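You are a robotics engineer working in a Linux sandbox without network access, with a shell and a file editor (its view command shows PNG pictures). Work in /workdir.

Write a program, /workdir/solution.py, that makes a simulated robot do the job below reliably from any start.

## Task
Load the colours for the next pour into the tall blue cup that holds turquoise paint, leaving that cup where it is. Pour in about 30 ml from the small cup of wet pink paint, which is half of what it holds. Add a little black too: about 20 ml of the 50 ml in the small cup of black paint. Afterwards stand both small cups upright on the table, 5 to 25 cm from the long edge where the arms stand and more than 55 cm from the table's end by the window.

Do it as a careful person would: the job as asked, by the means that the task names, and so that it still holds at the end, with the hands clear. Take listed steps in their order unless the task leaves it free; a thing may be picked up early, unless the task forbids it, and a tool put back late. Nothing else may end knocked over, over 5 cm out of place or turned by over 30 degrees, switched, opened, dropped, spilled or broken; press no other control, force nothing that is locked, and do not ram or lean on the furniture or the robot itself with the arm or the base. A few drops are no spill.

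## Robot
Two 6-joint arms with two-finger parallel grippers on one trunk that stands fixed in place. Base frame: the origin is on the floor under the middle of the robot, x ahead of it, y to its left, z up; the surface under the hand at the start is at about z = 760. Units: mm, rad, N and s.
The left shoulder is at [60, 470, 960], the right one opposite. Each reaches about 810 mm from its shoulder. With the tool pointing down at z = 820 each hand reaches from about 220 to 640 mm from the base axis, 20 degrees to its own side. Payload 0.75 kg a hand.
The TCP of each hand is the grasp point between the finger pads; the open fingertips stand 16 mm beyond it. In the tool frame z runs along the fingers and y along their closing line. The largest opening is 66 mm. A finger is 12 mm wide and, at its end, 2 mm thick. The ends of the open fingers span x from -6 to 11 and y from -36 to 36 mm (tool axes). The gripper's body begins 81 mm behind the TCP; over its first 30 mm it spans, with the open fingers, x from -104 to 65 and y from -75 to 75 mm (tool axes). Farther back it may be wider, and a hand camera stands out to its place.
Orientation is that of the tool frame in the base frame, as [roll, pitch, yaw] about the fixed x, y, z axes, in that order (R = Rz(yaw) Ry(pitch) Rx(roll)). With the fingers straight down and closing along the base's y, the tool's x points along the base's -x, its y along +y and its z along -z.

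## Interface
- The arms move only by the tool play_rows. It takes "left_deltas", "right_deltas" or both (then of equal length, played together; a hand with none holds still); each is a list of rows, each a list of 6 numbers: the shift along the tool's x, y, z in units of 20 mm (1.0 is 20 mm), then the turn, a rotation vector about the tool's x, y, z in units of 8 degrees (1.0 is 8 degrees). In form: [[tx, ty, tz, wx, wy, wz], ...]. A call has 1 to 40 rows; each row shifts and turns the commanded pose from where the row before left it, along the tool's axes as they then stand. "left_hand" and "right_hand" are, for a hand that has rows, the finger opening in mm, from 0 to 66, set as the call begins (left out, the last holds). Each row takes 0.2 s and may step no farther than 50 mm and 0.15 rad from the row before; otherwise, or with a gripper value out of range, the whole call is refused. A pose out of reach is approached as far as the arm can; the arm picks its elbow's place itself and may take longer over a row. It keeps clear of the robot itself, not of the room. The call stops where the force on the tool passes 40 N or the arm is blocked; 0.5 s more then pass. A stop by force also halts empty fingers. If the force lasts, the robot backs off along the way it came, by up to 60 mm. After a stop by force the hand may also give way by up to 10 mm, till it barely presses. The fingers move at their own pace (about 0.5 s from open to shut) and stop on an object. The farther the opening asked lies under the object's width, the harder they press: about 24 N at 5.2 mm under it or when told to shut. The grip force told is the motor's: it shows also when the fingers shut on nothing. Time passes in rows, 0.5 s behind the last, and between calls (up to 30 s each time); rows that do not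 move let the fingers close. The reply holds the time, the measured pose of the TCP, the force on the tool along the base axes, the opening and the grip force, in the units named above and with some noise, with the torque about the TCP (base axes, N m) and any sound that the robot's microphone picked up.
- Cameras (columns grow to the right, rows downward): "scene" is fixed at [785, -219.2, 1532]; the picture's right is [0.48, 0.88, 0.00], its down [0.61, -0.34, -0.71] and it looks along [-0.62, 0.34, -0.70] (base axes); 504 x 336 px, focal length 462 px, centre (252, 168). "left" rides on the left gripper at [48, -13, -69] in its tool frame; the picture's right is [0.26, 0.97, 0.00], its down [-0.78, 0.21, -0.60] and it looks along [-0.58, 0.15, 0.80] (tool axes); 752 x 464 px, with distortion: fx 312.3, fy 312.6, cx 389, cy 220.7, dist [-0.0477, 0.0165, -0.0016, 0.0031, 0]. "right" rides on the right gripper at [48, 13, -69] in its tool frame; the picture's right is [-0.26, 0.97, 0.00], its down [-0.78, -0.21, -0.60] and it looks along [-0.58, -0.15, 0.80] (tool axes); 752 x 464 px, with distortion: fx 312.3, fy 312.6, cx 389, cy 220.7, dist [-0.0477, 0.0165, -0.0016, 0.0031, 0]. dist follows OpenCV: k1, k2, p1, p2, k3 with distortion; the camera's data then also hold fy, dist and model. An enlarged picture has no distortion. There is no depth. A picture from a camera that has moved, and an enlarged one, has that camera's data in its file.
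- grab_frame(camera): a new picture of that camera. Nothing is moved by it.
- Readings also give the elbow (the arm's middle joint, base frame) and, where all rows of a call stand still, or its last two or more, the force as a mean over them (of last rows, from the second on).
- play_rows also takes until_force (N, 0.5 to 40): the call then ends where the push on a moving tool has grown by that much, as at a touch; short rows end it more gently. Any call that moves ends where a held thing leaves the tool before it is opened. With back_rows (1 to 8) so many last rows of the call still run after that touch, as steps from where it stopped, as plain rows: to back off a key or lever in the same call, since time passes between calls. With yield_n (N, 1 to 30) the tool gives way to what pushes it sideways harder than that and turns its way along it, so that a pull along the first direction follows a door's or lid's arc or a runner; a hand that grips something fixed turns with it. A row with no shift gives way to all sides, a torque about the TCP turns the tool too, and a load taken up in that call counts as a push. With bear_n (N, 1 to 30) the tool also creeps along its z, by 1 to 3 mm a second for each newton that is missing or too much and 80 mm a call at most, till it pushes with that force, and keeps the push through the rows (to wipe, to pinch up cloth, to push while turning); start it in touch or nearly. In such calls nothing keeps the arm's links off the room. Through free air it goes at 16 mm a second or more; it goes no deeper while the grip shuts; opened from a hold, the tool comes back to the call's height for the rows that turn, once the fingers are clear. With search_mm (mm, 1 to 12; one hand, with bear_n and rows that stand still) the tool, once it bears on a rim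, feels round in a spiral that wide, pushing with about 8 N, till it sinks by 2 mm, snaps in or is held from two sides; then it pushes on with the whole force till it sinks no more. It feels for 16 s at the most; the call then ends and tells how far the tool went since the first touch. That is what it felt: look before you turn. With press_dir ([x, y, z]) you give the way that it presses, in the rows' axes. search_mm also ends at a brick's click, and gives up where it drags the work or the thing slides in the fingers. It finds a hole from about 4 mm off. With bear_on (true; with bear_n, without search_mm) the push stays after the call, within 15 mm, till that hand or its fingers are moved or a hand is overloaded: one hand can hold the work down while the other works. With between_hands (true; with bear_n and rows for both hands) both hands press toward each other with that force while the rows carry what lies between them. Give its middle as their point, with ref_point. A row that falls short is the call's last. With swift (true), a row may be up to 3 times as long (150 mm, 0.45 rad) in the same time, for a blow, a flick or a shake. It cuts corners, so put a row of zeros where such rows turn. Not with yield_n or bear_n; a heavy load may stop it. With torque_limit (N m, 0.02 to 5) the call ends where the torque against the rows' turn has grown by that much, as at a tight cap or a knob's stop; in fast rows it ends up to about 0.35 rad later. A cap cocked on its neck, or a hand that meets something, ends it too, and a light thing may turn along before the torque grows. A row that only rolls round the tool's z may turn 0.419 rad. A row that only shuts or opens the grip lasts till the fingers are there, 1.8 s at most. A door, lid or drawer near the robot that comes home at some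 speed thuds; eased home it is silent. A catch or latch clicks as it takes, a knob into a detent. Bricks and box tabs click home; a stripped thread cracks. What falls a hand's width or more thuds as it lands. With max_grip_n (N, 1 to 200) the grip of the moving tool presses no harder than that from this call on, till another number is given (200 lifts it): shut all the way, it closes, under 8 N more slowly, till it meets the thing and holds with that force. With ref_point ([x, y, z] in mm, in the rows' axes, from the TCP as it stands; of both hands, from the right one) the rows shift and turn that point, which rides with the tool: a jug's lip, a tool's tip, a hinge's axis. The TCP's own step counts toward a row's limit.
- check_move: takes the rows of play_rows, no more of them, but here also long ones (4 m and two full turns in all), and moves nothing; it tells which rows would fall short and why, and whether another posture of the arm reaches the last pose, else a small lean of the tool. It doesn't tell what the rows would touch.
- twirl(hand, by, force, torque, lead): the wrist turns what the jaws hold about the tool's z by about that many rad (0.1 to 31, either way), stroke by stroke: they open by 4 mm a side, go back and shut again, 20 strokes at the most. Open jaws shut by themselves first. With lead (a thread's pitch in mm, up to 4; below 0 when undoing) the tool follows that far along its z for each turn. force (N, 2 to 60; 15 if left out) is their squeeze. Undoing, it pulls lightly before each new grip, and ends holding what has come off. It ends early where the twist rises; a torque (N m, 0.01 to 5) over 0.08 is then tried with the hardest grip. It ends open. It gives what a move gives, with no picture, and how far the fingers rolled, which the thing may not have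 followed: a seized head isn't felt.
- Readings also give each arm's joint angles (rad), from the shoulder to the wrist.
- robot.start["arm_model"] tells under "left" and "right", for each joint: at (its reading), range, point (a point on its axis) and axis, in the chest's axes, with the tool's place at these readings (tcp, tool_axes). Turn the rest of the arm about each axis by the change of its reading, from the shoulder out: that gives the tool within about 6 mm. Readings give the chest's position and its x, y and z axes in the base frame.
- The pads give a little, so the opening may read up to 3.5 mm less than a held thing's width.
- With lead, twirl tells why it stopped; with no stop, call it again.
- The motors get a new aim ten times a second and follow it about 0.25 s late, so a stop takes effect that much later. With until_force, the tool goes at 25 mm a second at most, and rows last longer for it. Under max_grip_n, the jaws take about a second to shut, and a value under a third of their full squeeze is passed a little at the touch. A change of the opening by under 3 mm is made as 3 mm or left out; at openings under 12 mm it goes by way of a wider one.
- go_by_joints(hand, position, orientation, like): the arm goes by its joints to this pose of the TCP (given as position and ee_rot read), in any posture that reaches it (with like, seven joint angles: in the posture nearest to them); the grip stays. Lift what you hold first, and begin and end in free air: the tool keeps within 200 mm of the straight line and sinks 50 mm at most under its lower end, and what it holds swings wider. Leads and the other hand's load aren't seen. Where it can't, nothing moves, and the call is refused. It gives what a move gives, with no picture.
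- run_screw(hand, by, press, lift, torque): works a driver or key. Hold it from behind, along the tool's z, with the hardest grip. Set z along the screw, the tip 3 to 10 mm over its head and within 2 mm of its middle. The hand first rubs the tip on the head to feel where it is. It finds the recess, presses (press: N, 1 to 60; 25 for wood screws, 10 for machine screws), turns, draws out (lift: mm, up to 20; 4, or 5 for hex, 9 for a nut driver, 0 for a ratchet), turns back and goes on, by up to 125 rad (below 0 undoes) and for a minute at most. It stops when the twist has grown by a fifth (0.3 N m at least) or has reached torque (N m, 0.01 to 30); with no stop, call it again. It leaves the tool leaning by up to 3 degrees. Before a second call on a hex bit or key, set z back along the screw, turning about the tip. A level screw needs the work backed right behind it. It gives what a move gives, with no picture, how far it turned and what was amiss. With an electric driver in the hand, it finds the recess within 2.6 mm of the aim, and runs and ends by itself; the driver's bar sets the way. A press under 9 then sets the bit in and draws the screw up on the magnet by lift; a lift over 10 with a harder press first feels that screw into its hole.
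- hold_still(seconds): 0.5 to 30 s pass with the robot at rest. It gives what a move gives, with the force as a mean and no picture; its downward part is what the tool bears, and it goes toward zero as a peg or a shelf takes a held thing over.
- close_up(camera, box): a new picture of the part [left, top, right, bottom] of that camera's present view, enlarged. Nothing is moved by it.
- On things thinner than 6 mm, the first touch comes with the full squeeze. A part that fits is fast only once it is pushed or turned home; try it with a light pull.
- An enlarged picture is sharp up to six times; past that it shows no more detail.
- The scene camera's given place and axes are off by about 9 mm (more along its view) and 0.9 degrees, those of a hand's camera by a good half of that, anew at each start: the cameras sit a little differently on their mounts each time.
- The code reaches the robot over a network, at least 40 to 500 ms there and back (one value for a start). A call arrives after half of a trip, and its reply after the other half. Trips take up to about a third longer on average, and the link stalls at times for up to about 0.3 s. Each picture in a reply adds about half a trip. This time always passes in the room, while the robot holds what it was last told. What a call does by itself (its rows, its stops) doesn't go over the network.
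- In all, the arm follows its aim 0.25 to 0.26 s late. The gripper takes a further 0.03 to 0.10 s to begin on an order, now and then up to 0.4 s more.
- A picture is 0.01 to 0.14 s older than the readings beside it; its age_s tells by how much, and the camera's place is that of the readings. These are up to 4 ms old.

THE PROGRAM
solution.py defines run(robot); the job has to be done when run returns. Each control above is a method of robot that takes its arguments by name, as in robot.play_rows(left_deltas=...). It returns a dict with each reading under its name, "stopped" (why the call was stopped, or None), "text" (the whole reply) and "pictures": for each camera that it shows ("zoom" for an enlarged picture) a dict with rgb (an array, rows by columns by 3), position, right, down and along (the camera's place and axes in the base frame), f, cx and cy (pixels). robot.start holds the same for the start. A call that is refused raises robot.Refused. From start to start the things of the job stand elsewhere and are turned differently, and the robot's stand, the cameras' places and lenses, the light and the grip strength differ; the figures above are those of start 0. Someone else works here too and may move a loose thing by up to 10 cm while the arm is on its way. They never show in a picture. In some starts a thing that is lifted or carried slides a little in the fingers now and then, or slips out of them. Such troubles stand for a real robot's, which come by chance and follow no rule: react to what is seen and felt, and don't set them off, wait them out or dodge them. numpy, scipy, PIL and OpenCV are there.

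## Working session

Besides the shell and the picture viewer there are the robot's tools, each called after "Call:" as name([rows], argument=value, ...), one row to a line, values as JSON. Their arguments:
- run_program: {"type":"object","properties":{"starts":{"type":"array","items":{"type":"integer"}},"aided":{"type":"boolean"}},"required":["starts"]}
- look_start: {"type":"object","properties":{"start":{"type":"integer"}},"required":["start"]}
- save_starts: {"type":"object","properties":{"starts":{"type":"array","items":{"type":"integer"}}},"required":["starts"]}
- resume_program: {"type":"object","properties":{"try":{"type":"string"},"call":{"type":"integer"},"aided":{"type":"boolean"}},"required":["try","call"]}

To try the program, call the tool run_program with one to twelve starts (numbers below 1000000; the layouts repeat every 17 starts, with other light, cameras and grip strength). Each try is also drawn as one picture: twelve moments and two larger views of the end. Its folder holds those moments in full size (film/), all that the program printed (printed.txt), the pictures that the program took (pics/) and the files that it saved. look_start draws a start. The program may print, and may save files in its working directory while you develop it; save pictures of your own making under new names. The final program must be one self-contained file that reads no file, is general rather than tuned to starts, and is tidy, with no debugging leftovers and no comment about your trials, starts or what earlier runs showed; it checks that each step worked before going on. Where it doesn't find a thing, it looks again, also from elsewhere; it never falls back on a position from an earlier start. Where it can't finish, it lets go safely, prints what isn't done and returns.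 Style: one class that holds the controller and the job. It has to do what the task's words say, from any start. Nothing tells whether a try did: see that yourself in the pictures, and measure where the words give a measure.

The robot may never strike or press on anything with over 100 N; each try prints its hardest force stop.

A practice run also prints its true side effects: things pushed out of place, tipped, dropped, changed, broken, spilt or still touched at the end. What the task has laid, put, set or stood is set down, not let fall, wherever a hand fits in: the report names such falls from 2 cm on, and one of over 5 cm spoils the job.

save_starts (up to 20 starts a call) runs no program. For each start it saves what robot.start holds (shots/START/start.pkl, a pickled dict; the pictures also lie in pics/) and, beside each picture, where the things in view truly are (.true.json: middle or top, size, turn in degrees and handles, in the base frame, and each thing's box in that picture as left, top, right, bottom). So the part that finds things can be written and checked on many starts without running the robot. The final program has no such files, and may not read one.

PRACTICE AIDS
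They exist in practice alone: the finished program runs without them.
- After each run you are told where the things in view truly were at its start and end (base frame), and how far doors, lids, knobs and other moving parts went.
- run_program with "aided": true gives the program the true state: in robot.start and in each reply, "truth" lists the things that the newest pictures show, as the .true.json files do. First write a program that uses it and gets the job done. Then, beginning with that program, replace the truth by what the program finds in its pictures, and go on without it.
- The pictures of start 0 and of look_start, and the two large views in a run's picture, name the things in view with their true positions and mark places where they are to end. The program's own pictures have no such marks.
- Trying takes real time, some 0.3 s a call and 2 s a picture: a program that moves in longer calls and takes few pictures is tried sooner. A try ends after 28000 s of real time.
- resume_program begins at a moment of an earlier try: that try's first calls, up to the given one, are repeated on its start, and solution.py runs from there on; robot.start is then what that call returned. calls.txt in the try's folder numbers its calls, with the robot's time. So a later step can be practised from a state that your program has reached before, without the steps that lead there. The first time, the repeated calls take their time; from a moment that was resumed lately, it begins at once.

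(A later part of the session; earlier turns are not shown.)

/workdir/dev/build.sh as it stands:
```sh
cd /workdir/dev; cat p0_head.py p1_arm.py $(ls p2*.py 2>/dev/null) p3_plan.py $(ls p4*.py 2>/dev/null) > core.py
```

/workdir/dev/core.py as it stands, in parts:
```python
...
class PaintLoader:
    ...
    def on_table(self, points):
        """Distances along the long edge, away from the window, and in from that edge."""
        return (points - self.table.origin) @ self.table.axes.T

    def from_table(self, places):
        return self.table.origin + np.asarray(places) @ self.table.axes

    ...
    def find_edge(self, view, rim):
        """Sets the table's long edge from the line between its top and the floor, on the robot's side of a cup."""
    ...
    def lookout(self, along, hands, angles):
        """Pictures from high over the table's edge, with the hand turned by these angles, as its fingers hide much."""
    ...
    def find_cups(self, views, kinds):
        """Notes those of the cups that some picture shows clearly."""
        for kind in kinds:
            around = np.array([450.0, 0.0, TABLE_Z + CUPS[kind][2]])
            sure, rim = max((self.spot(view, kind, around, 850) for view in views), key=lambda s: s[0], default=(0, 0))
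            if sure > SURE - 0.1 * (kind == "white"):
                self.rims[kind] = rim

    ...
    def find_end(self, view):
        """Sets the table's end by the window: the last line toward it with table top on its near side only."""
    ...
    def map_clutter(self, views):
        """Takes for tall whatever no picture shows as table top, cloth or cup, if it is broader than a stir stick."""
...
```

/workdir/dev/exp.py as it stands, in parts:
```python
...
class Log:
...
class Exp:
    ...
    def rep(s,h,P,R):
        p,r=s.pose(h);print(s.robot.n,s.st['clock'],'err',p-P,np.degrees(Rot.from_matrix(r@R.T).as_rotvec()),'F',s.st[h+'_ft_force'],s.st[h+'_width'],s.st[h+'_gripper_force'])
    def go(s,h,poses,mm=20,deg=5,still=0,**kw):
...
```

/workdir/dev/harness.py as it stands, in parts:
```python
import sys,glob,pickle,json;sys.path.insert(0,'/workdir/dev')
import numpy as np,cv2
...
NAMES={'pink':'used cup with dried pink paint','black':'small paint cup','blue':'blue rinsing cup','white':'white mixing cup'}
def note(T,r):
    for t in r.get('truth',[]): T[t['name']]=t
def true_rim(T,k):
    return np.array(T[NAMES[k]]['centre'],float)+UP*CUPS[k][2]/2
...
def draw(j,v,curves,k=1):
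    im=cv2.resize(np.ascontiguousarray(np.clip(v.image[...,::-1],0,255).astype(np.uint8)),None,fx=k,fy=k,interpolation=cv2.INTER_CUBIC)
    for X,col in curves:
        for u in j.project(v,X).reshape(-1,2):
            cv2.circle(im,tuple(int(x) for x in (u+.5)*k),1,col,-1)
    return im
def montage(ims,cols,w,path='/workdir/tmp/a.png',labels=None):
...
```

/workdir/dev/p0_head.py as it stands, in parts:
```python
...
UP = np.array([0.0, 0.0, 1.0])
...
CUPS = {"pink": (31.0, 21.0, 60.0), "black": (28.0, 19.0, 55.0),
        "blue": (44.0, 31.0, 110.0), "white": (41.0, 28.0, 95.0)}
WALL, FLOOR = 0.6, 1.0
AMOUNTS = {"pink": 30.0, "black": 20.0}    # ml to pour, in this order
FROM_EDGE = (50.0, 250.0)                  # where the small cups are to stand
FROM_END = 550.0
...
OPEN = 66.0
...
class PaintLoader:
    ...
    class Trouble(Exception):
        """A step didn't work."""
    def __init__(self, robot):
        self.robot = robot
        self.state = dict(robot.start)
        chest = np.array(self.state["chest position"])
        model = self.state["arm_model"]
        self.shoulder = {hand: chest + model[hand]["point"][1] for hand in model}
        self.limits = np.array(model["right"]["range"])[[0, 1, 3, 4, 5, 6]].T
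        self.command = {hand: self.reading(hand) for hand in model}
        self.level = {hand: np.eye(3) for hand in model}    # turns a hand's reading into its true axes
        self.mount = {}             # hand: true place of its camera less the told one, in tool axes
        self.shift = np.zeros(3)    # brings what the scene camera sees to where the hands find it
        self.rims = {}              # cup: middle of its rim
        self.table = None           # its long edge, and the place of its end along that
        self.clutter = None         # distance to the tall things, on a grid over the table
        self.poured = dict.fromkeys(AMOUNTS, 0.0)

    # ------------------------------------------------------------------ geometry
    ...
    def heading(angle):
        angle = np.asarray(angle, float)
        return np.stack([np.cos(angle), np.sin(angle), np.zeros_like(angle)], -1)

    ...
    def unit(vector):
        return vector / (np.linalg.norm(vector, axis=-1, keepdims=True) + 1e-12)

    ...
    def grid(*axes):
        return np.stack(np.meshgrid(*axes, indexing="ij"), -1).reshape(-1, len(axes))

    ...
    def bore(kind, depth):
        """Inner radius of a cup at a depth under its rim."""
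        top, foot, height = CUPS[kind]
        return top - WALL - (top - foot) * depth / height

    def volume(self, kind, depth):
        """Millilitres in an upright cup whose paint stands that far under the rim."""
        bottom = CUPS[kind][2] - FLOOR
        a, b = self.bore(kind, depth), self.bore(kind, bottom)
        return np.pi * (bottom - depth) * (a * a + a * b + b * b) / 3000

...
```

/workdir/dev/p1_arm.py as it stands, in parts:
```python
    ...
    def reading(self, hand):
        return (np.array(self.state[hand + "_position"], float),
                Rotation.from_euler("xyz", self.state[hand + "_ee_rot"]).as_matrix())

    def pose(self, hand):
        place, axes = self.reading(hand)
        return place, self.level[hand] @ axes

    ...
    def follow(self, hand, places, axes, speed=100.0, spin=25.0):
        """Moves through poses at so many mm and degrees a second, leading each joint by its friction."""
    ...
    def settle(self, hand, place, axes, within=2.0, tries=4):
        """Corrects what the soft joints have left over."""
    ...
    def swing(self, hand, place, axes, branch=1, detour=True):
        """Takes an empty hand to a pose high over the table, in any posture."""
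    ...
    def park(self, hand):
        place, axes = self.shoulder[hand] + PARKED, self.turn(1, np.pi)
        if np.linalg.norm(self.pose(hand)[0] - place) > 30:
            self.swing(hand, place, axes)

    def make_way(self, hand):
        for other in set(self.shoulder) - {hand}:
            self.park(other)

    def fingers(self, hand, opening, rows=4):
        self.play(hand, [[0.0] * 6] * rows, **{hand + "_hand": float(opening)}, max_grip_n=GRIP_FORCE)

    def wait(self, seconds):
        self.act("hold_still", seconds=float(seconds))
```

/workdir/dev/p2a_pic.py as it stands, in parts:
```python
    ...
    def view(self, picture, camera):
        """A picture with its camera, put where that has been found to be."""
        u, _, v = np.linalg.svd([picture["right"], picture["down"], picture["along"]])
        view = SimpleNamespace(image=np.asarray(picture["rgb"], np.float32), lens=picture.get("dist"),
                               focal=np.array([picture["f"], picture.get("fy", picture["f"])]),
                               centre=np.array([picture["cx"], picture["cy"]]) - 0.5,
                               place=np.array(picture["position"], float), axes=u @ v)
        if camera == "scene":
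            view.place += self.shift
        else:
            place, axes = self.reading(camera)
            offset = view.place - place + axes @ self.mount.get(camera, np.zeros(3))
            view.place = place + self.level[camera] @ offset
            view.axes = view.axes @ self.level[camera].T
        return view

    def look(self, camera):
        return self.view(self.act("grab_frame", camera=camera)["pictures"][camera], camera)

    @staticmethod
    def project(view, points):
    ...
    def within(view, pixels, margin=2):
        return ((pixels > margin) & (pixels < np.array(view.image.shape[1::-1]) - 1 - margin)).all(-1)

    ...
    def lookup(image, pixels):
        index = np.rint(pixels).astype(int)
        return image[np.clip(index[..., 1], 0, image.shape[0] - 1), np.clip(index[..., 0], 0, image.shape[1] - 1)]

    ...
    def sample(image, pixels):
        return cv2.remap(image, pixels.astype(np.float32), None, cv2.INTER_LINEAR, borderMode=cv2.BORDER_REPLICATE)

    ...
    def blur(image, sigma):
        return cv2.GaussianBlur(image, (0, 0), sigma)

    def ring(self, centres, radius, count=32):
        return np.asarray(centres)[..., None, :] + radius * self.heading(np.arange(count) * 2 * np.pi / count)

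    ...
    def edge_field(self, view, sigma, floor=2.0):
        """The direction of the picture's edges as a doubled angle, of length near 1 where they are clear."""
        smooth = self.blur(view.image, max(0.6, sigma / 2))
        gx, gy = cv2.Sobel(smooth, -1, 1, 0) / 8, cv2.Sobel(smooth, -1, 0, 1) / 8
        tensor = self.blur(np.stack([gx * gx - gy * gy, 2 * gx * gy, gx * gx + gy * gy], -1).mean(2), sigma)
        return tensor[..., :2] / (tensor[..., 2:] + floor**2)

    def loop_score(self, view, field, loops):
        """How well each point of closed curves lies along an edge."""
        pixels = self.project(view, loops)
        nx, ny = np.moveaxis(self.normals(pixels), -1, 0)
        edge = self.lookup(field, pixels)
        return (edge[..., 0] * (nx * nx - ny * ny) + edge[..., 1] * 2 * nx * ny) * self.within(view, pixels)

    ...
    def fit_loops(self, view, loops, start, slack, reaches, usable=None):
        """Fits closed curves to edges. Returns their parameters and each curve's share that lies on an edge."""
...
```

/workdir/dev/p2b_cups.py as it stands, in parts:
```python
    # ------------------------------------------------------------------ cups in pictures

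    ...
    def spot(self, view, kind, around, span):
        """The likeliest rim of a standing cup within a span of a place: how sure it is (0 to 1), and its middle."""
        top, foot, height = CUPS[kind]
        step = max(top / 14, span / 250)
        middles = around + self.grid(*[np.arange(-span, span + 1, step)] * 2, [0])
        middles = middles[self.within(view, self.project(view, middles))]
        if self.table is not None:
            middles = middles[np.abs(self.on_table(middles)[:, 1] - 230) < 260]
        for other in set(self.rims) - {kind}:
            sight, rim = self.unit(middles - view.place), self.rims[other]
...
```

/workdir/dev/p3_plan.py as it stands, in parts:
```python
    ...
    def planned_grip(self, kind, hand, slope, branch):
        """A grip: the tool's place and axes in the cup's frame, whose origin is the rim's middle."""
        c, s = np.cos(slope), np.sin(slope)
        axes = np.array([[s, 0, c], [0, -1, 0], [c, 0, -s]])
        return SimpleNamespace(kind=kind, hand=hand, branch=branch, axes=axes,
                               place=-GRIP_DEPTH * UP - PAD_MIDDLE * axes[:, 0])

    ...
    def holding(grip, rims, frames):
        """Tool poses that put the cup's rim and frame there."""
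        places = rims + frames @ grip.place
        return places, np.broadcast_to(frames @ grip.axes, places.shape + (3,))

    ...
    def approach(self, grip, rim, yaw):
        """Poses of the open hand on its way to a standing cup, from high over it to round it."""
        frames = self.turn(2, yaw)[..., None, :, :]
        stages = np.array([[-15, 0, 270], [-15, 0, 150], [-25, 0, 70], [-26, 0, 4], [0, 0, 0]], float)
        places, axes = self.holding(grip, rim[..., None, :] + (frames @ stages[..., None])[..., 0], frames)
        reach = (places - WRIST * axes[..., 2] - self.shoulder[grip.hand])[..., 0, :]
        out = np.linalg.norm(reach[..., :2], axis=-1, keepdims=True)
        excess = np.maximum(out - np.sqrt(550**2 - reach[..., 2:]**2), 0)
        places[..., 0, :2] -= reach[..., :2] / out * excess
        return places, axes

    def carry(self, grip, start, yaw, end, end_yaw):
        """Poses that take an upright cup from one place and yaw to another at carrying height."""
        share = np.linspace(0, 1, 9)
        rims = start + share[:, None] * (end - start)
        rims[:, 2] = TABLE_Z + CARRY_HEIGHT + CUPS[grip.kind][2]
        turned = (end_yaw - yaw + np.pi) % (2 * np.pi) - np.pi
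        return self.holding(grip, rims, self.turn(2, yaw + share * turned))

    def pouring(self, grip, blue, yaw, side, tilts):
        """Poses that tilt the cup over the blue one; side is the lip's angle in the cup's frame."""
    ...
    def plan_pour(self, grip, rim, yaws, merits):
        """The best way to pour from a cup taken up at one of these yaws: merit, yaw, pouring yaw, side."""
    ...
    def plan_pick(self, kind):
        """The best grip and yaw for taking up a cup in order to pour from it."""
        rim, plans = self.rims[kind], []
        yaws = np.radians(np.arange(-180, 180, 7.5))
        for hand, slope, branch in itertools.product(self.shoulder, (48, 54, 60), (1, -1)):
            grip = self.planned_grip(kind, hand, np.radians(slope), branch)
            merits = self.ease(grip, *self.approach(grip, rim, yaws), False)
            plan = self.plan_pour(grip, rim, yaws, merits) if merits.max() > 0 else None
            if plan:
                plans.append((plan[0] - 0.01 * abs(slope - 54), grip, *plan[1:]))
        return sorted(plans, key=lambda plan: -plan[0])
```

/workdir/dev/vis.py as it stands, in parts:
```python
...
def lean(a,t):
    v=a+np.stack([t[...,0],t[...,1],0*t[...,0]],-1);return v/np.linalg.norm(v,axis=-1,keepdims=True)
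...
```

View /workdir/tmp/a.png

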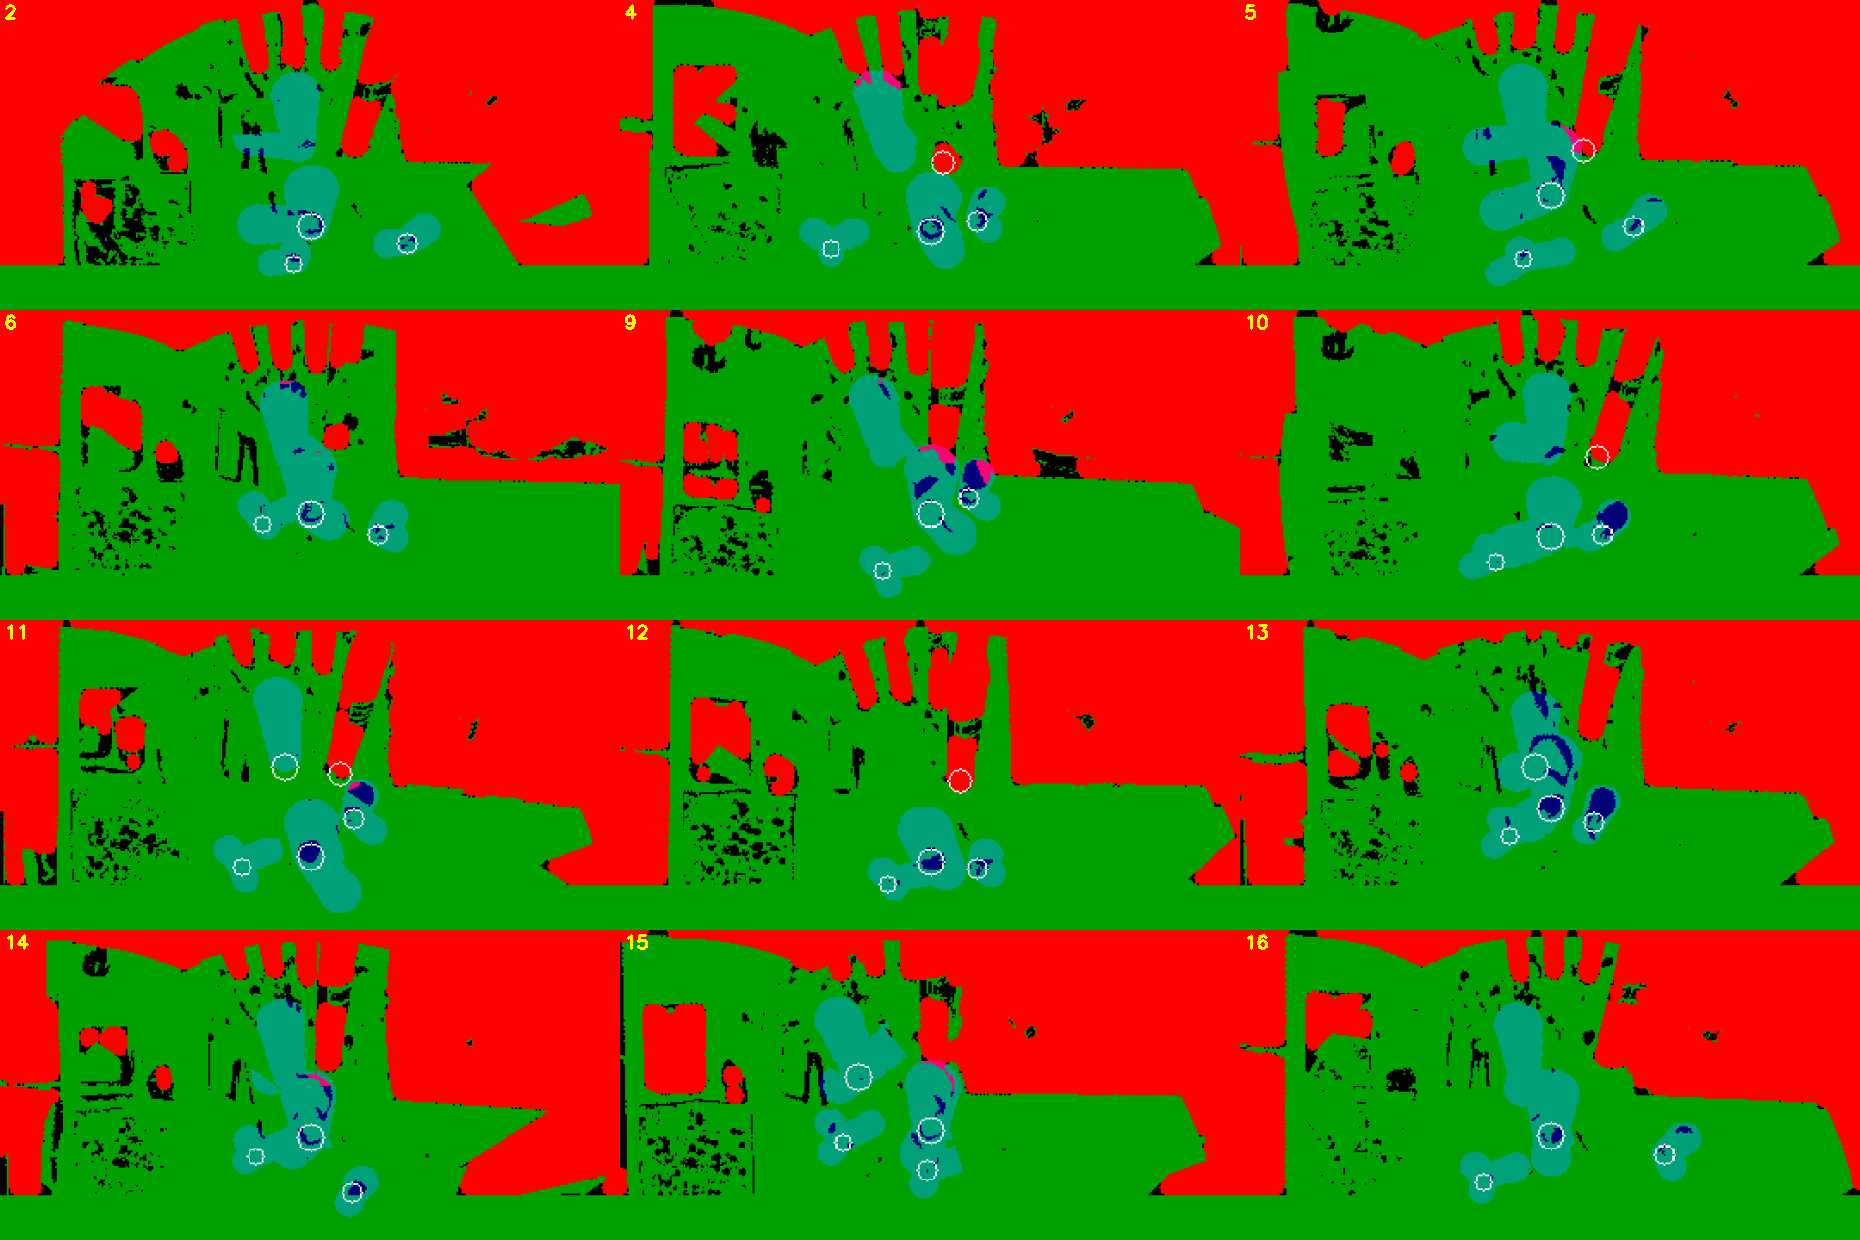

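```bash
cd /workdir; python - <<'E'
h=open('dev/p0_head.py').read()
old=h[h.index('    def volume(self'):]
new='''    def volume(self, kind, depth, tilt=0.0):
        """Millilitres in a cup whose axis meets the paint's surface that far under the rim."""
        bottom = CUPS[kind][2] - FLOOR
        layers = (np.arange(200) + 0.5) * bottom / 200
        radius = self.bore(kind, layers)
        dry = np.clip((depth - layers) / np.tan(max(tilt, 0.02)) / radius, -1, 1)
        return np.mean(radius**2 * (np.arccos(dry) - dry * np.sqrt(1 - dry**2))) * bottom / 1000

    def depth_of(self, kind, millilitres, tilt=0.0):
        return brentq(lambda depth: self.volume(kind, depth, tilt) - np.clip(millilitres, 1, 85), -200, 200)

    def tilt_keeping(self, kind, millilitres):
        """The tilt at which so much paint stays behind the lip."""
        lip = self.bore(kind, 0)
        return brentq(lambda tilt: self.volume(kind, lip * np.tan(tilt), tilt) - np.clip(millilitres, 3, 85), 0.03, 1.5)

    def shore(self, kind, depth, slope, count=96):
        """The paint's edge in the cup's frame. Its surface sinks by slope (x, y) for each mm from the axis."""
        top, foot, height = CUPS[kind]
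        rays = self.heading(np.arange(count) * 2 * np.pi / count)
        sink, depth = np.asarray(slope) @ rays[:, :2].T, np.asarray(depth)[..., None]
        deep = np.clip((depth + sink * self.bore(kind, 0)) / (1 + sink * (top - foot) / height), 0, height - FLOOR)
        radius = np.minimum(self.bore(kind, deep), (height - FLOOR - depth) / np.maximum(sink, 1e-3))
        return rays * radius[..., None] - deep[..., None] * UP

'''
h=h.replace(old,new)
h=h.replace('''        self.poured = dict.fromkeys(AMOUNTS, 0.0)
''','''        self.grip = None            # how a cup is held
        self.held_at_first = {}     # ml in a small cup before any pouring
        self.poured = dict.fromkeys(AMOUNTS, 0.0)
''').replace('''        self.mount = {}             # hand: true place of its camera less the told one, in tool axes
''','''        self.mount = {hand: np.zeros(3) for hand in model}    # its camera's true place less the told one
        self.mount_sure = dict.fromkeys(model, 0.5)
''')
open('dev/p0_head.py','w').write(h)
p=open('dev/p2a_pic.py').read()
p=p.replace("self.mount.get(camera, np.zeros(3))","self.mount[camera]")
p=p.replace('''        return self.view(self.act("grab_frame", camera=camera)["pictures"][camera], camera)
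''','''        picture = self.act("grab_frame", camera=camera)["pictures"][camera]
        if camera != "scene" and self.mount_sure[camera] < 0.95 and self.state[camera + "_width"] > OPEN - 1:
            self.find_mount(camera, self.view(picture, camera))
        return self.view(picture, camera)

    def find_mount(self, hand, view):
        """Finds where a hand's camera truly sits from the outline of the open fingertips."""
        tip = np.array([[-0.7, 33, 16], [9.3, 33, 16], [9.3, 34.6, 16]])
        ends = np.array([[tip[0], [-5.5, 33, -9]], tip[:2], [tip[2], [14.35, 45.4, -9]]])
        ends = np.concatenate([ends, ends * [1, -1, 1]])
        place, axes = self.pose(hand)
        outline = place + np.linspace(ends[:, 0], ends[:, 1], 14, axis=1)[:, 1:-1] @ axes.T
        pixels = self.project(view, outline)
        out = self.unit(pixels[:, -1] - pixels[:, 0])[:, ::-1] * [1, -1]
        middles = np.repeat(pixels.reshape(2, -1, 2).mean(1), 3, 0)
        out = np.repeat(out * np.sign((out * (pixels.mean(1) - middles)).sum(1))[:, None], 12, 0)
        light, offset = self.blur(view.image.max(-1), 1.0), np.zeros(3)
        for span, step, apart in ((12, 1.0, 3.0), (1.5, 0.25, 1.2)):
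            offsets = offset + self.grid(*[np.arange(-span, span + 0.01, step)] * 3)
            pixels = self.project(view, outline.reshape(-1, 3) - offsets[:, None])
            outer, inner = self.sample(light, pixels + apart * out), self.sample(light, pixels - apart * out)
            contrast = np.clip((outer - inner) / (outer + inner + 10), -0.2, 0.5)
            best = contrast.mean(1).argmax()
            offset, sure = offsets[best], np.mean(contrast[best] > 0.08)
        if sure > self.mount_sure[hand]:
            self.mount[hand], self.mount_sure[hand] = self.mount[hand] + offset @ axes, sure
''')
open('dev/p2a_pic.py','w').write(p)

p=open('dev/p2b_cups.py').read()
p+='''    def fit_rim(self, view, kind, rim, frame, span, use=None):
        """Finds a rim near where it is expected: its middle, how oval it is, and the share of it that was seen."""
        radius = CUPS[kind][0] - WALL / 2
        pixel = np.linalg.norm(rim - view.place) / view.focal[0]
        step = max(span / 8, pixel)
        shifts = self.grid(*[np.arange(-span, span + 0.1, step)] * 2, np.linspace(-15, 15, 13)) @ frame.T
        loops = (rim + shifts)[:, None] + self.ring(np.zeros(3), radius) @ frame.T
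        score = self.loop_score(view, self.edge_field(view, max(1, 0.5 * step / pixel)), loops).mean(-1)
        circle = self.ring(np.zeros(3), radius, 96)
        reaches = np.maximum(np.array([1.5, 0.8, 0.3]) * step / pixel, [4, 3, 2])
        values, hits = self.fit_loops(view, lambda x: [x[:3] + circle * [1 + x[3], 1 - x[3], 1] @ frame.T],
                                      np.append(rim + shifts[score.argmax()], 0), np.array([5, 5, 5, 0.02]), reaches)
        return values[:3], values[3], hits[0]

    def leaning(self, lean):
        return Rotation.from_rotvec(np.concatenate([lean, np.zeros_like(lean[..., :1])], -1)).as_matrix()

    def read_standing(self, view, kind, rim):
        """A standing cup from close above it: its rim's middle, how it seems to lean, and its millilitres."""
        rim, _, seen = self.fit_rim(view, kind, rim, np.eye(3), 12)
        if seen < 0.5:
            return None
        height = CUPS[kind][2]
        options = self.grid(*[np.arange(-0.14, 0.141, 0.02)] * 2, np.arange(0.22, 0.85, 0.012) * height)
        loops = rim + self.shore(kind, options[:, 2], [0, 0], 32) @ np.swapaxes(self.leaning(options[:, :2]), 1, 2)
        best = options[self.loop_score(view, self.edge_field(view, 1.0, 1.5), loops).mean(-1).argmax()]
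        circle = self.ring(np.zeros(3), CUPS[kind][0] - WALL / 2, 96)

        def both(x):
            return x[:3] + np.array([circle, self.shore(kind, x[5], [0, 0])]) @ self.leaning(x[3:5]).T

        values, hits = self.fit_loops(view, both, np.append(rim, best), np.array([5, 5, 5, 0.1, 0.1, 3]), (3, 2, 2))
        return SimpleNamespace(rim=values[:3], lean=self.leaning(values[3:5]), sure=hits.min(), loops=both(values),
                               paint=self.volume(kind, values[5]))

    def held(self, grip):
        """The held cup's rim and frame, by the hand's reading."""
        place, axes = self.pose(grip.hand)
        frame = axes @ grip.axes.T
        return place - frame @ grip.place, frame

    def track(self, grip, view):
        """Finds the rim of the held cup anew, since it may have slid in the fingers."""
        rim, frame = self.held(grip)
        found, grip.oval, seen = self.fit_rim(view, grip.kind, rim, frame, 8)
        if seen < 0.35:
            raise self.Trouble(f"the {grip.kind} cup isn't where it should be in the fingers")
        grip.place = grip.place - (found - rim) @ frame

    def read_held(self, grip, view, least, most):
        """The paint in the held cup: its millilitres, the slope of its surface in the cup, and how sure that is."""
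        kind, (rim, frame) = grip.kind, self.held(grip)
        slope = frame[2, :2] / frame[2, 2]
        tilt = np.arctan(np.linalg.norm(slope))

        def edge(x, count):
            points = self.shore(kind, x[..., 2], x[..., :2], count)
            squeeze = grip.oval * (1 + points[..., 2:] / CUPS[kind][2])
            return rim + points * (1 + squeeze * [1, -1, 0]) @ frame.T

        depths = np.arange(self.depth_of(kind, most, tilt), self.depth_of(kind, least, tilt), 0.6)
        options = self.grid(*[np.arange(-0.16, 0.161, 0.02) / np.cos(tilt)] * 2, depths) + [*slope, 0]
        best = options[self.loop_score(view, self.edge_field(view, 1.5, 1.0), edge(options, 48)).mean(-1).argmax()]
        values, hits = self.fit_loops(view, lambda x: [edge(x, 128)], best, np.array([0.1, 0.1, 3]), (4, 3, 2))
        return SimpleNamespace(paint=self.volume(kind, values[2], np.arctan(np.hypot(*values[:2]))),
                               slope=values[:2], sure=hits[0], loop=edge(values, 128))

    def blue_beside(self, grip, view):
        """The blue cup's rim from the arc that shows beside the held cup, or None."""
        rim, frame = self.held(grip)
        free = np.ones(view.image.shape[:2], np.uint8)
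        cv2.fillPoly(free, [np.int32(self.project(view, rim + self.ring(np.zeros(3), CUPS[grip.kind][0] + 1.5) @ frame.T))], 0)
        tint, radius = self.tint(view, "blue"), CUPS["blue"][0]
        middles = self.rims["blue"] + self.grid(*[np.arange(-120, 121, 2.5)] * 2, [0])
        inner, outer = (self.project(view, self.ring(middles, radius + off, 72)) for off in (-3, 3))
        shown = self.within(view, inner) & self.within(view, outer) & self.lookup(free, inner) & self.lookup(free, outer)
        arc = ((self.lookup(tint, inner) - self.lookup(tint, outer)) * shown).mean(-1)
        values, hits = self.fit_loops(view, lambda x: [self.ring(x, radius, 144)], middles[arc.argmax()],
                                      np.array([5, 5, 1.5]), (6, 4, 2), free)
        self.debug = arc.max(), hits[0]
        return values if min(arc.max(), hits[0]) > 0.17 else None

'''
open('dev/p2b_cups.py','w').write(p)

p=open('dev/p3_plan.py').read()
p=p.replace("[-25, 0, 70], [-26, 0, 4]","[-22, 0, 58], [-26, 0, 4]").replace("(48, 54, 60)","(46, 52, 58)").replace("abs(slope - 54)","abs(slope - 52)")
p=p.replace("return SimpleNamespace(kind=kind, hand=hand, branch=branch, axes=axes,","return SimpleNamespace(kind=kind, hand=hand, branch=branch, axes=axes, oval=0.0,")
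p+='''
    def plan_place(self, grip, home):
        """The best free place and yaw for standing the held cup where it is wanted."""
        rim, frame = self.held(grip)
        yaw = np.arctan2(frame[1, 0], frame[0, 0])
        least = self.table.end + FROM_END
        options = self.grid(least + np.arange(30, 700, 20.0), np.arange(FROM_EDGE[0] + 25, FROM_EDGE[1] - 24, 15.0),
                            yaw + np.radians(np.arange(-165, 166, 15)))
        rims = self.from_table(options[:, :2])
        rims[:, 2] = home[2]
        nearest = np.min([np.hypot(*(rims - other)[:, :2].T) - CUPS[kind][0]
                          for kind, other in self.rims.items() if kind != grip.kind], 0) - CUPS[grip.kind][0]
        merit = (0.6 * np.minimum((options[:, 0] - least) / 80, 1) + 0.4 * np.minimum(nearest / 70, 1)
                 + 0.4 * np.minimum((100 - np.abs(options[:, 1] - np.mean(FROM_EDGE))) / 50, 1)
                 - np.linalg.norm(rims - home, axis=1) / 2000 - 0.06 * np.abs(options[:, 2] - yaw))
        rims, yaws, merit = rims[nearest > 25], options[nearest > 25, 2], merit[nearest > 25]
        ease = self.ease(grip, *self.approach(grip, rims, yaws), False)
        best = None
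        for i in np.argsort(-merit - np.sqrt(np.clip(ease, 0, 1)) + 9 * (ease <= 0))[:200]:
            places, axes = self.carry(grip, rim, yaw, rims[i], yaws[i])
            worst = min(ease[i], self.ease(grip, places[None], axes[None], True, ["blue"])[0], 1)
            if worst > 0 and (best is None or merit[i] + np.sqrt(worst) > best[0]):
                best = (merit[i] + np.sqrt(worst), rims[i], yaws[i])
        return best

'''
open('dev/p3_plan.py','w').write(p)
E
cat > dev/p4_job.py <<'E'
    # ------------------------------------------------------------------ the job

    def survey(self):
        """Finds the cups, the table's edge and end, and what stands in the way."""
        views = [self.view(self.robot.start["pictures"]["scene"], "scene")]
        self.find_cups(views, ("blue", "pink"))
        self.find_edge(views[0], self.rims["blue"])
        views += self.lookout(0, ("left", "right"), (0, 0.6, -0.6))
        self.find_cups(views, ("white", "black"))
        more = self.lookout(self.on_table(self.rims["black"])[0] - 300, ("right",), (0, 0.6, -0.6))
        length, self.table.end = max((self.find_end(view) for view in more), key=lambda end: end[0])
        self.map_clutter(views + more)

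    def take(self, kind):
        """Grips a standing cup and lifts it."""
        _, grip, yaw, *_ = self.plan_pick(kind)[0]
        hand, yaw = grip.hand, np.array(yaw)
        self.make_way(hand)
        places, axes = self.approach(grip, self.rims[kind], yaw)
        self.swing(hand, places[0], axes[0], grip.branch)
        self.follow(hand, places[1], axes[1])
        view = self.look(hand)
        sure, rim = self.spot(view, kind, self.rims[kind], 130)
        rim = self.fit_rim(view, kind, rim, np.eye(3), 10)[0]
        self.log("spot", sure, rim - self.rims[kind])
        places, axes = self.approach(grip, rim, yaw)
        self.follow(hand, places[2], axes[2], speed=70.0)
        cup = self.read_standing(self.look(hand), kind, rim)
        place = self.pose(hand)[0]
        self.level[hand] = cup.lean.T @ self.level[hand]
        rim = place + (cup.rim - place) @ cup.lean
        self.log("standing", cup.sure, cup.paint, np.degrees(Rotation.from_matrix(cup.lean).as_rotvec()), rim - self.rims[kind])
        shift = rim - self.rims[kind]
        self.shift += shift * [1, 1, 0]
        self.table.origin += shift * [1, 1, 0]
        for other in self.rims:
            self.rims[other] = self.rims[other] + shift
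        places, axes = self.approach(grip, rim, yaw)
        self.follow(hand, places[3], axes[3], speed=50.0)
        self.settle(hand, places[3], axes[3])
        self.follow(hand, places[4], axes[4], speed=30.0)
        self.settle(hand, places[4], axes[4])
        self.log("at cup", self.pose(hand)[0] - places[4])
        self.fingers(hand, 0, 7)
        place, facing = self.pose(hand)
        frame = self.turn(2, yaw)
        grip.place, grip.axes = (place - rim) @ frame, frame.T @ facing
        view = self.look(hand)
        self.track(grip, view)
        seen = self.read_held(grip, view, 10, 80)
        self.log("held", self.state[hand + "_width"], self.state[hand + "_gripper_force"], self.held(grip)[0] - rim, grip.oval, seen.paint, seen.slope, seen.sure)
        self.held_at_first.setdefault(kind, seen.paint)
        self.grip = grip
        places, axes = self.carry(grip, rim, yaw, rim, yaw)
        self.follow(hand, places[0], axes[0], speed=60.0)
        return rim, yaw

    def put_down(self, grip, home):
        hand = grip.hand
        self.track(grip, self.look(hand))
        _, rim, yaw = self.plan_place(grip, home)
        start, frame = self.held(grip)
        self.follow(hand, *self.carry(grip, start, np.arctan2(frame[1, 0], frame[0, 0]), rim, yaw))
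        frame = self.turn(2, yaw)
        self.follow(hand, *self.holding(grip, rim + 25 * UP, frame), speed=70.0)
        self.track(grip, self.look(hand))
        self.settle(hand, *self.holding(grip, rim + 12 * UP, frame), within=3.0)
        self.follow(hand, *self.holding(grip, rim - 3 * UP, frame), speed=15.0)
        self.log("down", self.held(grip)[0] - rim, self.state[hand + "_ft_force"])
        self.fingers(hand, OPEN)
        self.grip = None
        rim = self.held(grip)[0]
        places, axes = self.approach(grip, rim, np.array(yaw))
        self.follow(hand, places[3:1:-1], axes[3:1:-1], speed=40.0)
        cup = self.read_standing(self.look(hand), grip.kind, rim)
        self.log("stands", cup.sure, cup.paint, cup.rim - rim, self.on_table(cup.rim) - [self.table.end, 0])
        self.rims[grip.kind] = cup.rim
        self.follow(hand, places[1::-1], axes[1::-1])

    def log(self, *words):
        pass
E
sh dev/build.sh
cat >> dev/harness.py <<'E'
def fmt(w):
    if isinstance(w,(float,np.floating)): return '%.2f'%w
    if isinstance(w,np.ndarray): return np.array2string(w,precision=2 if np.abs(w).max()<2 else 1,suppress_small=True)
    return str(w)
class Dev(PaintLoader):
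    def __init__(s,robot):
        s.T={};note(s.T,robot.start);super().__init__(Log(robot));s.saved=0
    def act(s,name,**kw):
        r=super().act(name,**kw);note(s.T,r);return r
    def log(s,*w): print(s.robot.n,s.state['clock'],*[fmt(x) for x in w])
    def truth(s,k):
        t=s.T.get(NAMES[k]);return (np.array(t['centre']),t['tilt']) if t else None
    def zoom(s,cam,P,mm):
        v=s.view(s.robot.start['pictures']['scene'],'scene') if cam=='scene' else s.look(cam)
        u=s.project(v,P);k=mm*v.focal[0]/np.linalg.norm(P-v.place);h,w=v.image.shape[:2]
        return s.act('close_up',camera=cam,box=[int(x) for x in (max(0,u[0]-1.5*k),max(0,u[1]-k),min(w,u[0]+1.5*k),min(h,u[1]+k))])
    def save(s,v,curves):
        cv2.imwrite(f'fit{s.robot.n:03d}.png',draw(s,v,curves))
E
cat > solution.py <<'E'
import sys;sys.path.insert(0,'/workdir/dev')
from harness import *
def read(j,grip,tag):
    v=j.look(grip.hand);j.track(grip,v);r=j.read_held(grip,v,10,75);rim,fr=j.held(grip)
    j.log(tag,'ml',r.paint,'sure',r.sure,'tilt seen',np.degrees(np.arctan(np.hypot(*r.slope))),'read',np.degrees(np.arccos(fr[2,2])),'true',j.truth(grip.kind)[1],'mid err',rim-fr[:,2]*CUPS[grip.kind][2]/2-j.truth(grip.kind)[0],grip.place,grip.oval)
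    j.save(v,[(r.loop[::2],(0,255,0)),(rim+j.ring(np.zeros(3),CUPS[grip.kind][0],48)*[1+grip.oval,1-grip.oval,1]@fr.T,(0,255,255))]);return v,r
def run(robot):
    j=Dev(robot);j.survey();j.log('survey',j.rims,j.table.end,j.mount,j.mount_sure)
    for kind in ('pink','black'):
        home,yaw=j.take(kind);g=j.grip;h=g.hand
        _,_,turn,side=j.plan_pour(g,home,np.array([yaw]),np.ones(1));j.log(h,'yaw',np.degrees([yaw,turn,side]))
        blue=j.rims['blue'];j.follow(h,*j.carry(g,home,yaw,blue-CUPS[kind][0]*j.heading(turn+side),turn))
        read(j,g,'carried')
        peek=np.radians(-50 if h=='left' else 50)
        P,A=j.pouring(g,blue,turn,peek,np.radians([0,25]));j.follow(h,P+15*UP,A,speed=60,spin=20)
        v,r=read(j,g,'peek');b=j.blue_beside(g,v);j.log('blue',b-blue if b is not None else None,j.debug,blue-true_rim(j.T,'blue'))
        if b is not None: blue=b
        j.follow(h,P[0]+15*UP,A[0],speed=60,spin=20);read(j,g,'back')
        last=0;goal=j.held_at_first[kind]-AMOUNTS[kind];end=np.degrees(j.tilt_keeping(kind,goal))
        for th in (end-20,end-10,end-6,end-3,end,end+2,end-20,0):
            P,A=j.pouring(g,blue,turn,side,np.radians(np.linspace(last,th,6)));last=th
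            j.follow(h,P if th==end-20 else P[1:],A if th==end-20 else A[1:],speed=60,spin=20 if th<end-12 else 8)
            j.log('lip err',j.pose(h)[0]-P[-1]);read(j,g,'%.0f'%th)
            if th>end-12: j.zoom('scene',blue+20*UP,70)
        j.wait(3);read(j,g,'later')
        j.put_down(g,home)
    j.park(h)
E
```

```text
(no output)
```

Call:
run_program(starts=[0], aided=true)

```text
start 0: the program ran to its end; ended at 178 s after 124 calls; force stops 0; side effects: none; picture: runs/010_start0/film.png
truly, at the start (base frame, mm): used cup with dried pink paint middle [337.0, 358.0, 790.0], turned -115.0 degrees; blue rinsing cup middle [447.0, 109.0, 815.0], turned 21.0 degrees; table front edge top [405.0, 500.0, 760.0], turned -90.0 degrees; small paint cup middle [337.0, -91.0, 788.0], turned -13.0 degrees; black paint bottle nozzle cap middle [627.0, 200.0, 978.0], turned -105.0 degrees; black paint bottle middle [627.0, 200.0, 864.0], turned -105.0 degrees
truly, at the end (base frame, mm): used cup with dried pink paint middle [377.0, 359.0, 790.0], turned -113.0 degrees; blue rinsing cup middle [447.0, 109.0, 815.0], turned 21.0 degrees; table front edge top [405.0, 500.0, 760.0], turned -90.0 degrees; small paint cup middle [431.0, 493.0, 788.0], turned -16.0 degrees; microfibre cloth middle [401.0, -431.0, 762.0], its own corners [[245.0, -262.0, 740.0], [246.0, -585.0, 737.0], [556.0, -593.0, 763.0], [558.0, -270.0, 765.0]], 100% lying open
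err [ 0.1  2.2 -1.1]
56 76.4 0 ml 27.98 sure 0.89 tilt seen 8.58 read 0.19 true 2 mid err [3.3 2.4 7. ] [ -0.1  -0.1 -31.5] 0.02
58 80.5 later ml 24.23 sure 0.80 tilt seen 9.99 read 0.37 true 2 mid err [3.8 1.7 6.9] [ -0.2  -0.2 -31.7] 0.03
64 90.8 down [ 1.99  0.83 -1.  ] [-11.9, 1.1, 6.7]
67 95.4 stands 0.89 18.67 [0.93 0.2  0.91] [1020.9  108.8]
71 103.0 spot 1.05 [-17.9   3.7   2.6]
73 105.8 standing 0.94 43.32 [-5.4  4.1  0. ] [-9.1  8.5 -0.1]
81 116.0 at cup [ 0.97  0.69 -1.08]
83 119.2 held 44.10 8.90 [-0.1 -5.3  0.3] 0.01 48.13 [-0.03  0.03] 0.80
84 122.9 left yaw [-90. -90. -15.]
86 126.5 carried ml 50.09 sure 0.79 tilt seen 4.64 read 0.30 true 2 mid err [4.2 2.2 4. ] [ -7.2   1.4 -25.7] -0.01
88 129.4 peek ml 52.65 sure 0.85 tilt seen 20.21 read 24.44 true 23 mid err [2.6 3.5 0. ] [ -7.2   1.6 -26.4] -0.01
88 129.4 blue [ 4.   4.6 -2. ] (np.float32(0.2638889), np.float64(0.2847222222222222)) [3.6 3.9 6. ]
90 132.3 back ml 48.35 sure 0.71 tilt seen 1.92 read 0.22 true 3 mid err [4.5 1.  5.9] [ -7.9   0.6 -27.3] 0.01
91 135.8 lip err [-0.16  0.21 -0.47]
92 135.8 32 ml 51.37 sure 0.74 tilt seen 26.62 read 32.41 true 32 mid err [1.3 2.4 0.5] [ -8.1   0.6 -27.5] 0.01
93 138.5 lip err [ 0.51 -0.02 -0.61]
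94 138.5 42 ml 50.03 sure 0.67 tilt seen 35.16 read 42.31 true 42 mid err [ 0.3  3.  -1.3] [ -8.5   0.6 -27.5] 0.01
96 140.6 lip err [ 0.6  -1.01 -0.51]
97 140.6 46 ml 45.10 sure 0.56 tilt seen 40.51 read 46.47 true 46 mid err [ 0.2  4.9 -1.6] [ -7.5   0.9 -26.3] -0.01
99 142.5 lip err [ 0.67 -0.77 -0.49]
100 142.5 49 ml 39.97 sure 0.52 tilt seen 43.40 read 49.39 true 49 mid err [ 0.6  4.  -1.6] [ -8.3   0.6 -27.4] 0.01
102 144.4 lip err [-0.7  -0.25 -0.32]
103 144.4 52 ml 39.17 sure 0.49 tilt seen 47.75 read 52.23 true 52 mid err [-0.2  3.7 -2.2] [ -8.4   0.7 -27.4] 0.01
105 146.7 lip err [ 1.38 -0.37 -1.07]
106 146.7 54 ml 44.46 sure 0.45 tilt seen 51.96 read 54.91 true 56 mid err [-0.4  4.3 -3.4] [ -9.6   0.7 -30.6] -0.01
108 149.9 lip err [ -0.6  -0.4 -10.1]
109 149.9 32 ml 74.11 sure 0.37 tilt seen 27.69 read 32.56 true 38 mid err [-4.3  3.6 -5.9] [-13.3   6.9 -31.8] 0.02
110 153.0 lip err [ 0.35  0.86 -1.69]
111 153.0 0 ml 73.82 sure 0.41 tilt seen 11.11 read 0.55 true 9 mid err [-2.3 -1.9 -0.4] [-14.5   7.3 -33.8] 0.00
113 157.2 later ml 74.78 sure 0.46 tilt seen 10.14 read 0.57 true 8 mid err [-2.7 -1.8 -1.1] [-14.5   7.8 -33.5] 0.01
119 168.6 down [ 2.2  0.9 -2.9] [-10.8, -4.1, 4.5]
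122 173.2 stands 0.93 30.37 [12.1  3.  -2.3] [1144.5  177.4]
```

```bash
cd /workdir; cut -c1-220 runs/010_start0/printed.txt | head -40; cat > dev/f.py <<'E'
import sys;sys.path.insert(0,'/workdir/dev')
from harness import *
run=glob.glob(f'/workdir/runs/{sys.argv[1]}*')[0];cols=int(sys.argv[2]);w=int(sys.argv[3]);lo,hi=map(int,sys.argv[4:6])
fs=[f for f in sorted(glob.glob(run+'/fit*.png')) if lo<=int(f[-7:-4])<=hi]
montage([cv2.imread(f) for f in fs],cols,w,labels=[f[-7:-4] for f in fs])
E
python dev/f.py 010 3 620 0 60
```

```text
14 21.9 survey {'blue': array([436.4, 115.6, 870. ]), 'pink': array([320.8, 367.2, 820. ]), 'white': array([626.8,  57.8, 855. ]), 'black': array([331. , -81.6, 815. ])} -766.50 {'left': array([-5.3,  2.3,  9. ]), 'right
18 29.2 spot 0.97 [ 19.  -14.6   9. ]
20 31.6 standing 0.92 54.61 [-1.6  2.7  0. ] [ 23.3 -11.2   6. ]
26 39.7 at cup [ 0.05 -0.65  0.04]
28 42.5 held 51.00 8.10 [-0.17  0.19 -1.39] 0.02 59.32 [-0.01 -0.01] 0.95
29 46.4 left yaw [-112.5 -110.   -15. ]
31 50.1 carried ml 59.59 sure 0.91 tilt seen 1.16 read 0.26 true 2 mid err [3.  2.5 7.1] [ -0.5  -0.3 -31.6] 0.03
33 53.2 peek ml 57.78 sure 0.88 tilt seen 22.97 read 24.06 true 26 mid err [1.7 3.4 3.5] [ -0.4  -0.3 -31.9] 0.03
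33 53.2 blue [-9.1  5.6 -1.7] (np.float32(0.375), np.float64(0.3819444444444444)) [12.7 -4.6  6. ]
35 56.1 back ml 52.72 sure 0.80 tilt seen 6.12 read 0.49 true 1 mid err [3.7 2.2 6.6] [ -0.1  -0.6 -31.5] 0.03
36 59.8 lip err [ -0.1   0.5 -10.2]
37 59.8 36 ml 57.92 sure 0.73 tilt seen 33.11 read 36.13 true 37 mid err [0.5 3.  0.8] [ -0.7  -0.2 -31.6] 0.03
38 62.5 lip err [-0.39 -0.04  0.93]
39 62.5 46 ml 55.64 sure 0.75 tilt seen 42.67 read 46.32 true 48 mid err [ 0.   4.1 -1. ] [ -0.5  -0.5 -32. ] 0.03
41 64.6 lip err [-0.42  1.25 -0.87]
42 64.6 50 ml 51.89 sure 0.62 tilt seen 46.25 read 50.25 true 51 mid err [-0.7  4.  -1.4] [ -0.7  -0.2 -32.4] 0.03
44 66.5 lip err [-0.85 -0.45 -1.33]
45 66.5 53 ml 45.19 sure 0.70 tilt seen 51.01 read 53.02 true 54 mid err [ 0.1  7.1 -1.4] [  1.3   0.1 -30.4] 0.01
47 68.5 lip err [ 0.31  0.29 -0.63]
48 68.5 56 ml 38.68 sure 0.73 tilt seen 54.19 read 56.45 true 58 mid err [-0.2  7.2 -1.2] [  0.8   0.1 -30.9] 0.01
50 70.4 lip err [-0.46 -0.08  0.09]
51 70.4 58 ml 33.13 sure 0.72 tilt seen 54.60 read 58.28 true 59 mid err [-0.3  5.3 -1.9] [ -0.9  -0.2 -32. ] 0.03
53 73.1 lip err [ -1.4   0.5 -11.4]
54 73.1 36 ml 31.82 sure 0.85 tilt seen 37.82 read 36.38 true 37 mid err [0.4 4.7 1. ] [  1.1   0.  -30.7] 0.01
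55 76.4 lip err [ 0.1  2.2 -1.1]
56 76.4 0 ml 27.98 sure 0.89 tilt seen 8.58 read 0.19 true 2 mid err [3.3 2.4 7. ] [ -0.1  -0.1 -31.5] 0.02
58 80.5 later ml 24.23 sure 0.80 tilt seen 9.99 read 0.37 true 2 mid err [3.8 1.7 6.9] [ -0.2  -0.2 -31.7] 0.03
64 90.8 down [ 1.99  0.83 -1.  ] [-11.9, 1.1, 6.7]
67 95.4 stands 0.89 18.67 [0.93 0.2  0.91] [1020.9  108.8]
71 103.0 spot 1.05 [-17.9   3.7   2.6]
73 105.8 standing 0.94 43.32 [-5.4  4.1  0. ] [-9.1  8.5 -0.1]
81 116.0 at cup [ 0.97  0.69 -1.08]
83 119.2 held 44.10 8.90 [-0.1 -5.3  0.3] 0.01 48.13 [-0.03  0.03] 0.80
84 122.9 left yaw [-90. -90. -15.]
86 126.5 carried ml 50.09 sure 0.79 tilt seen 4.64 read 0.30 true 2 mid err [4.2 2.2 4. ] [ -7.2   1.4 -25.7] -0.01
88 129.4 peek ml 52.65 sure 0.85 tilt seen 20.21 read 24.44 true 23 mid err [2.6 3.5 0. ] [ -7.2   1.6 -26.4] -0.01
88 129.4 blue [ 4.   4.6 -2. ] (np.float32(0.2638889), np.float64(0.2847222222222222)) [3.6 3.9 6. ]
90 132.3 back ml 48.35 sure 0.71 tilt seen 1.92 read 0.22 true 3 mid err [4.5 1.  5.9] [ -7.9   0.6 -27.3] 0.01
91 135.8 lip err [-0.16  0.21 -0.47]
92 135.8 32 ml 51.37 sure 0.74 tilt seen 26.62 read 32.41 true 32 mid err [1.3 2.4 0.5] [ -8.1   0.6 -27.5] 0.01
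```

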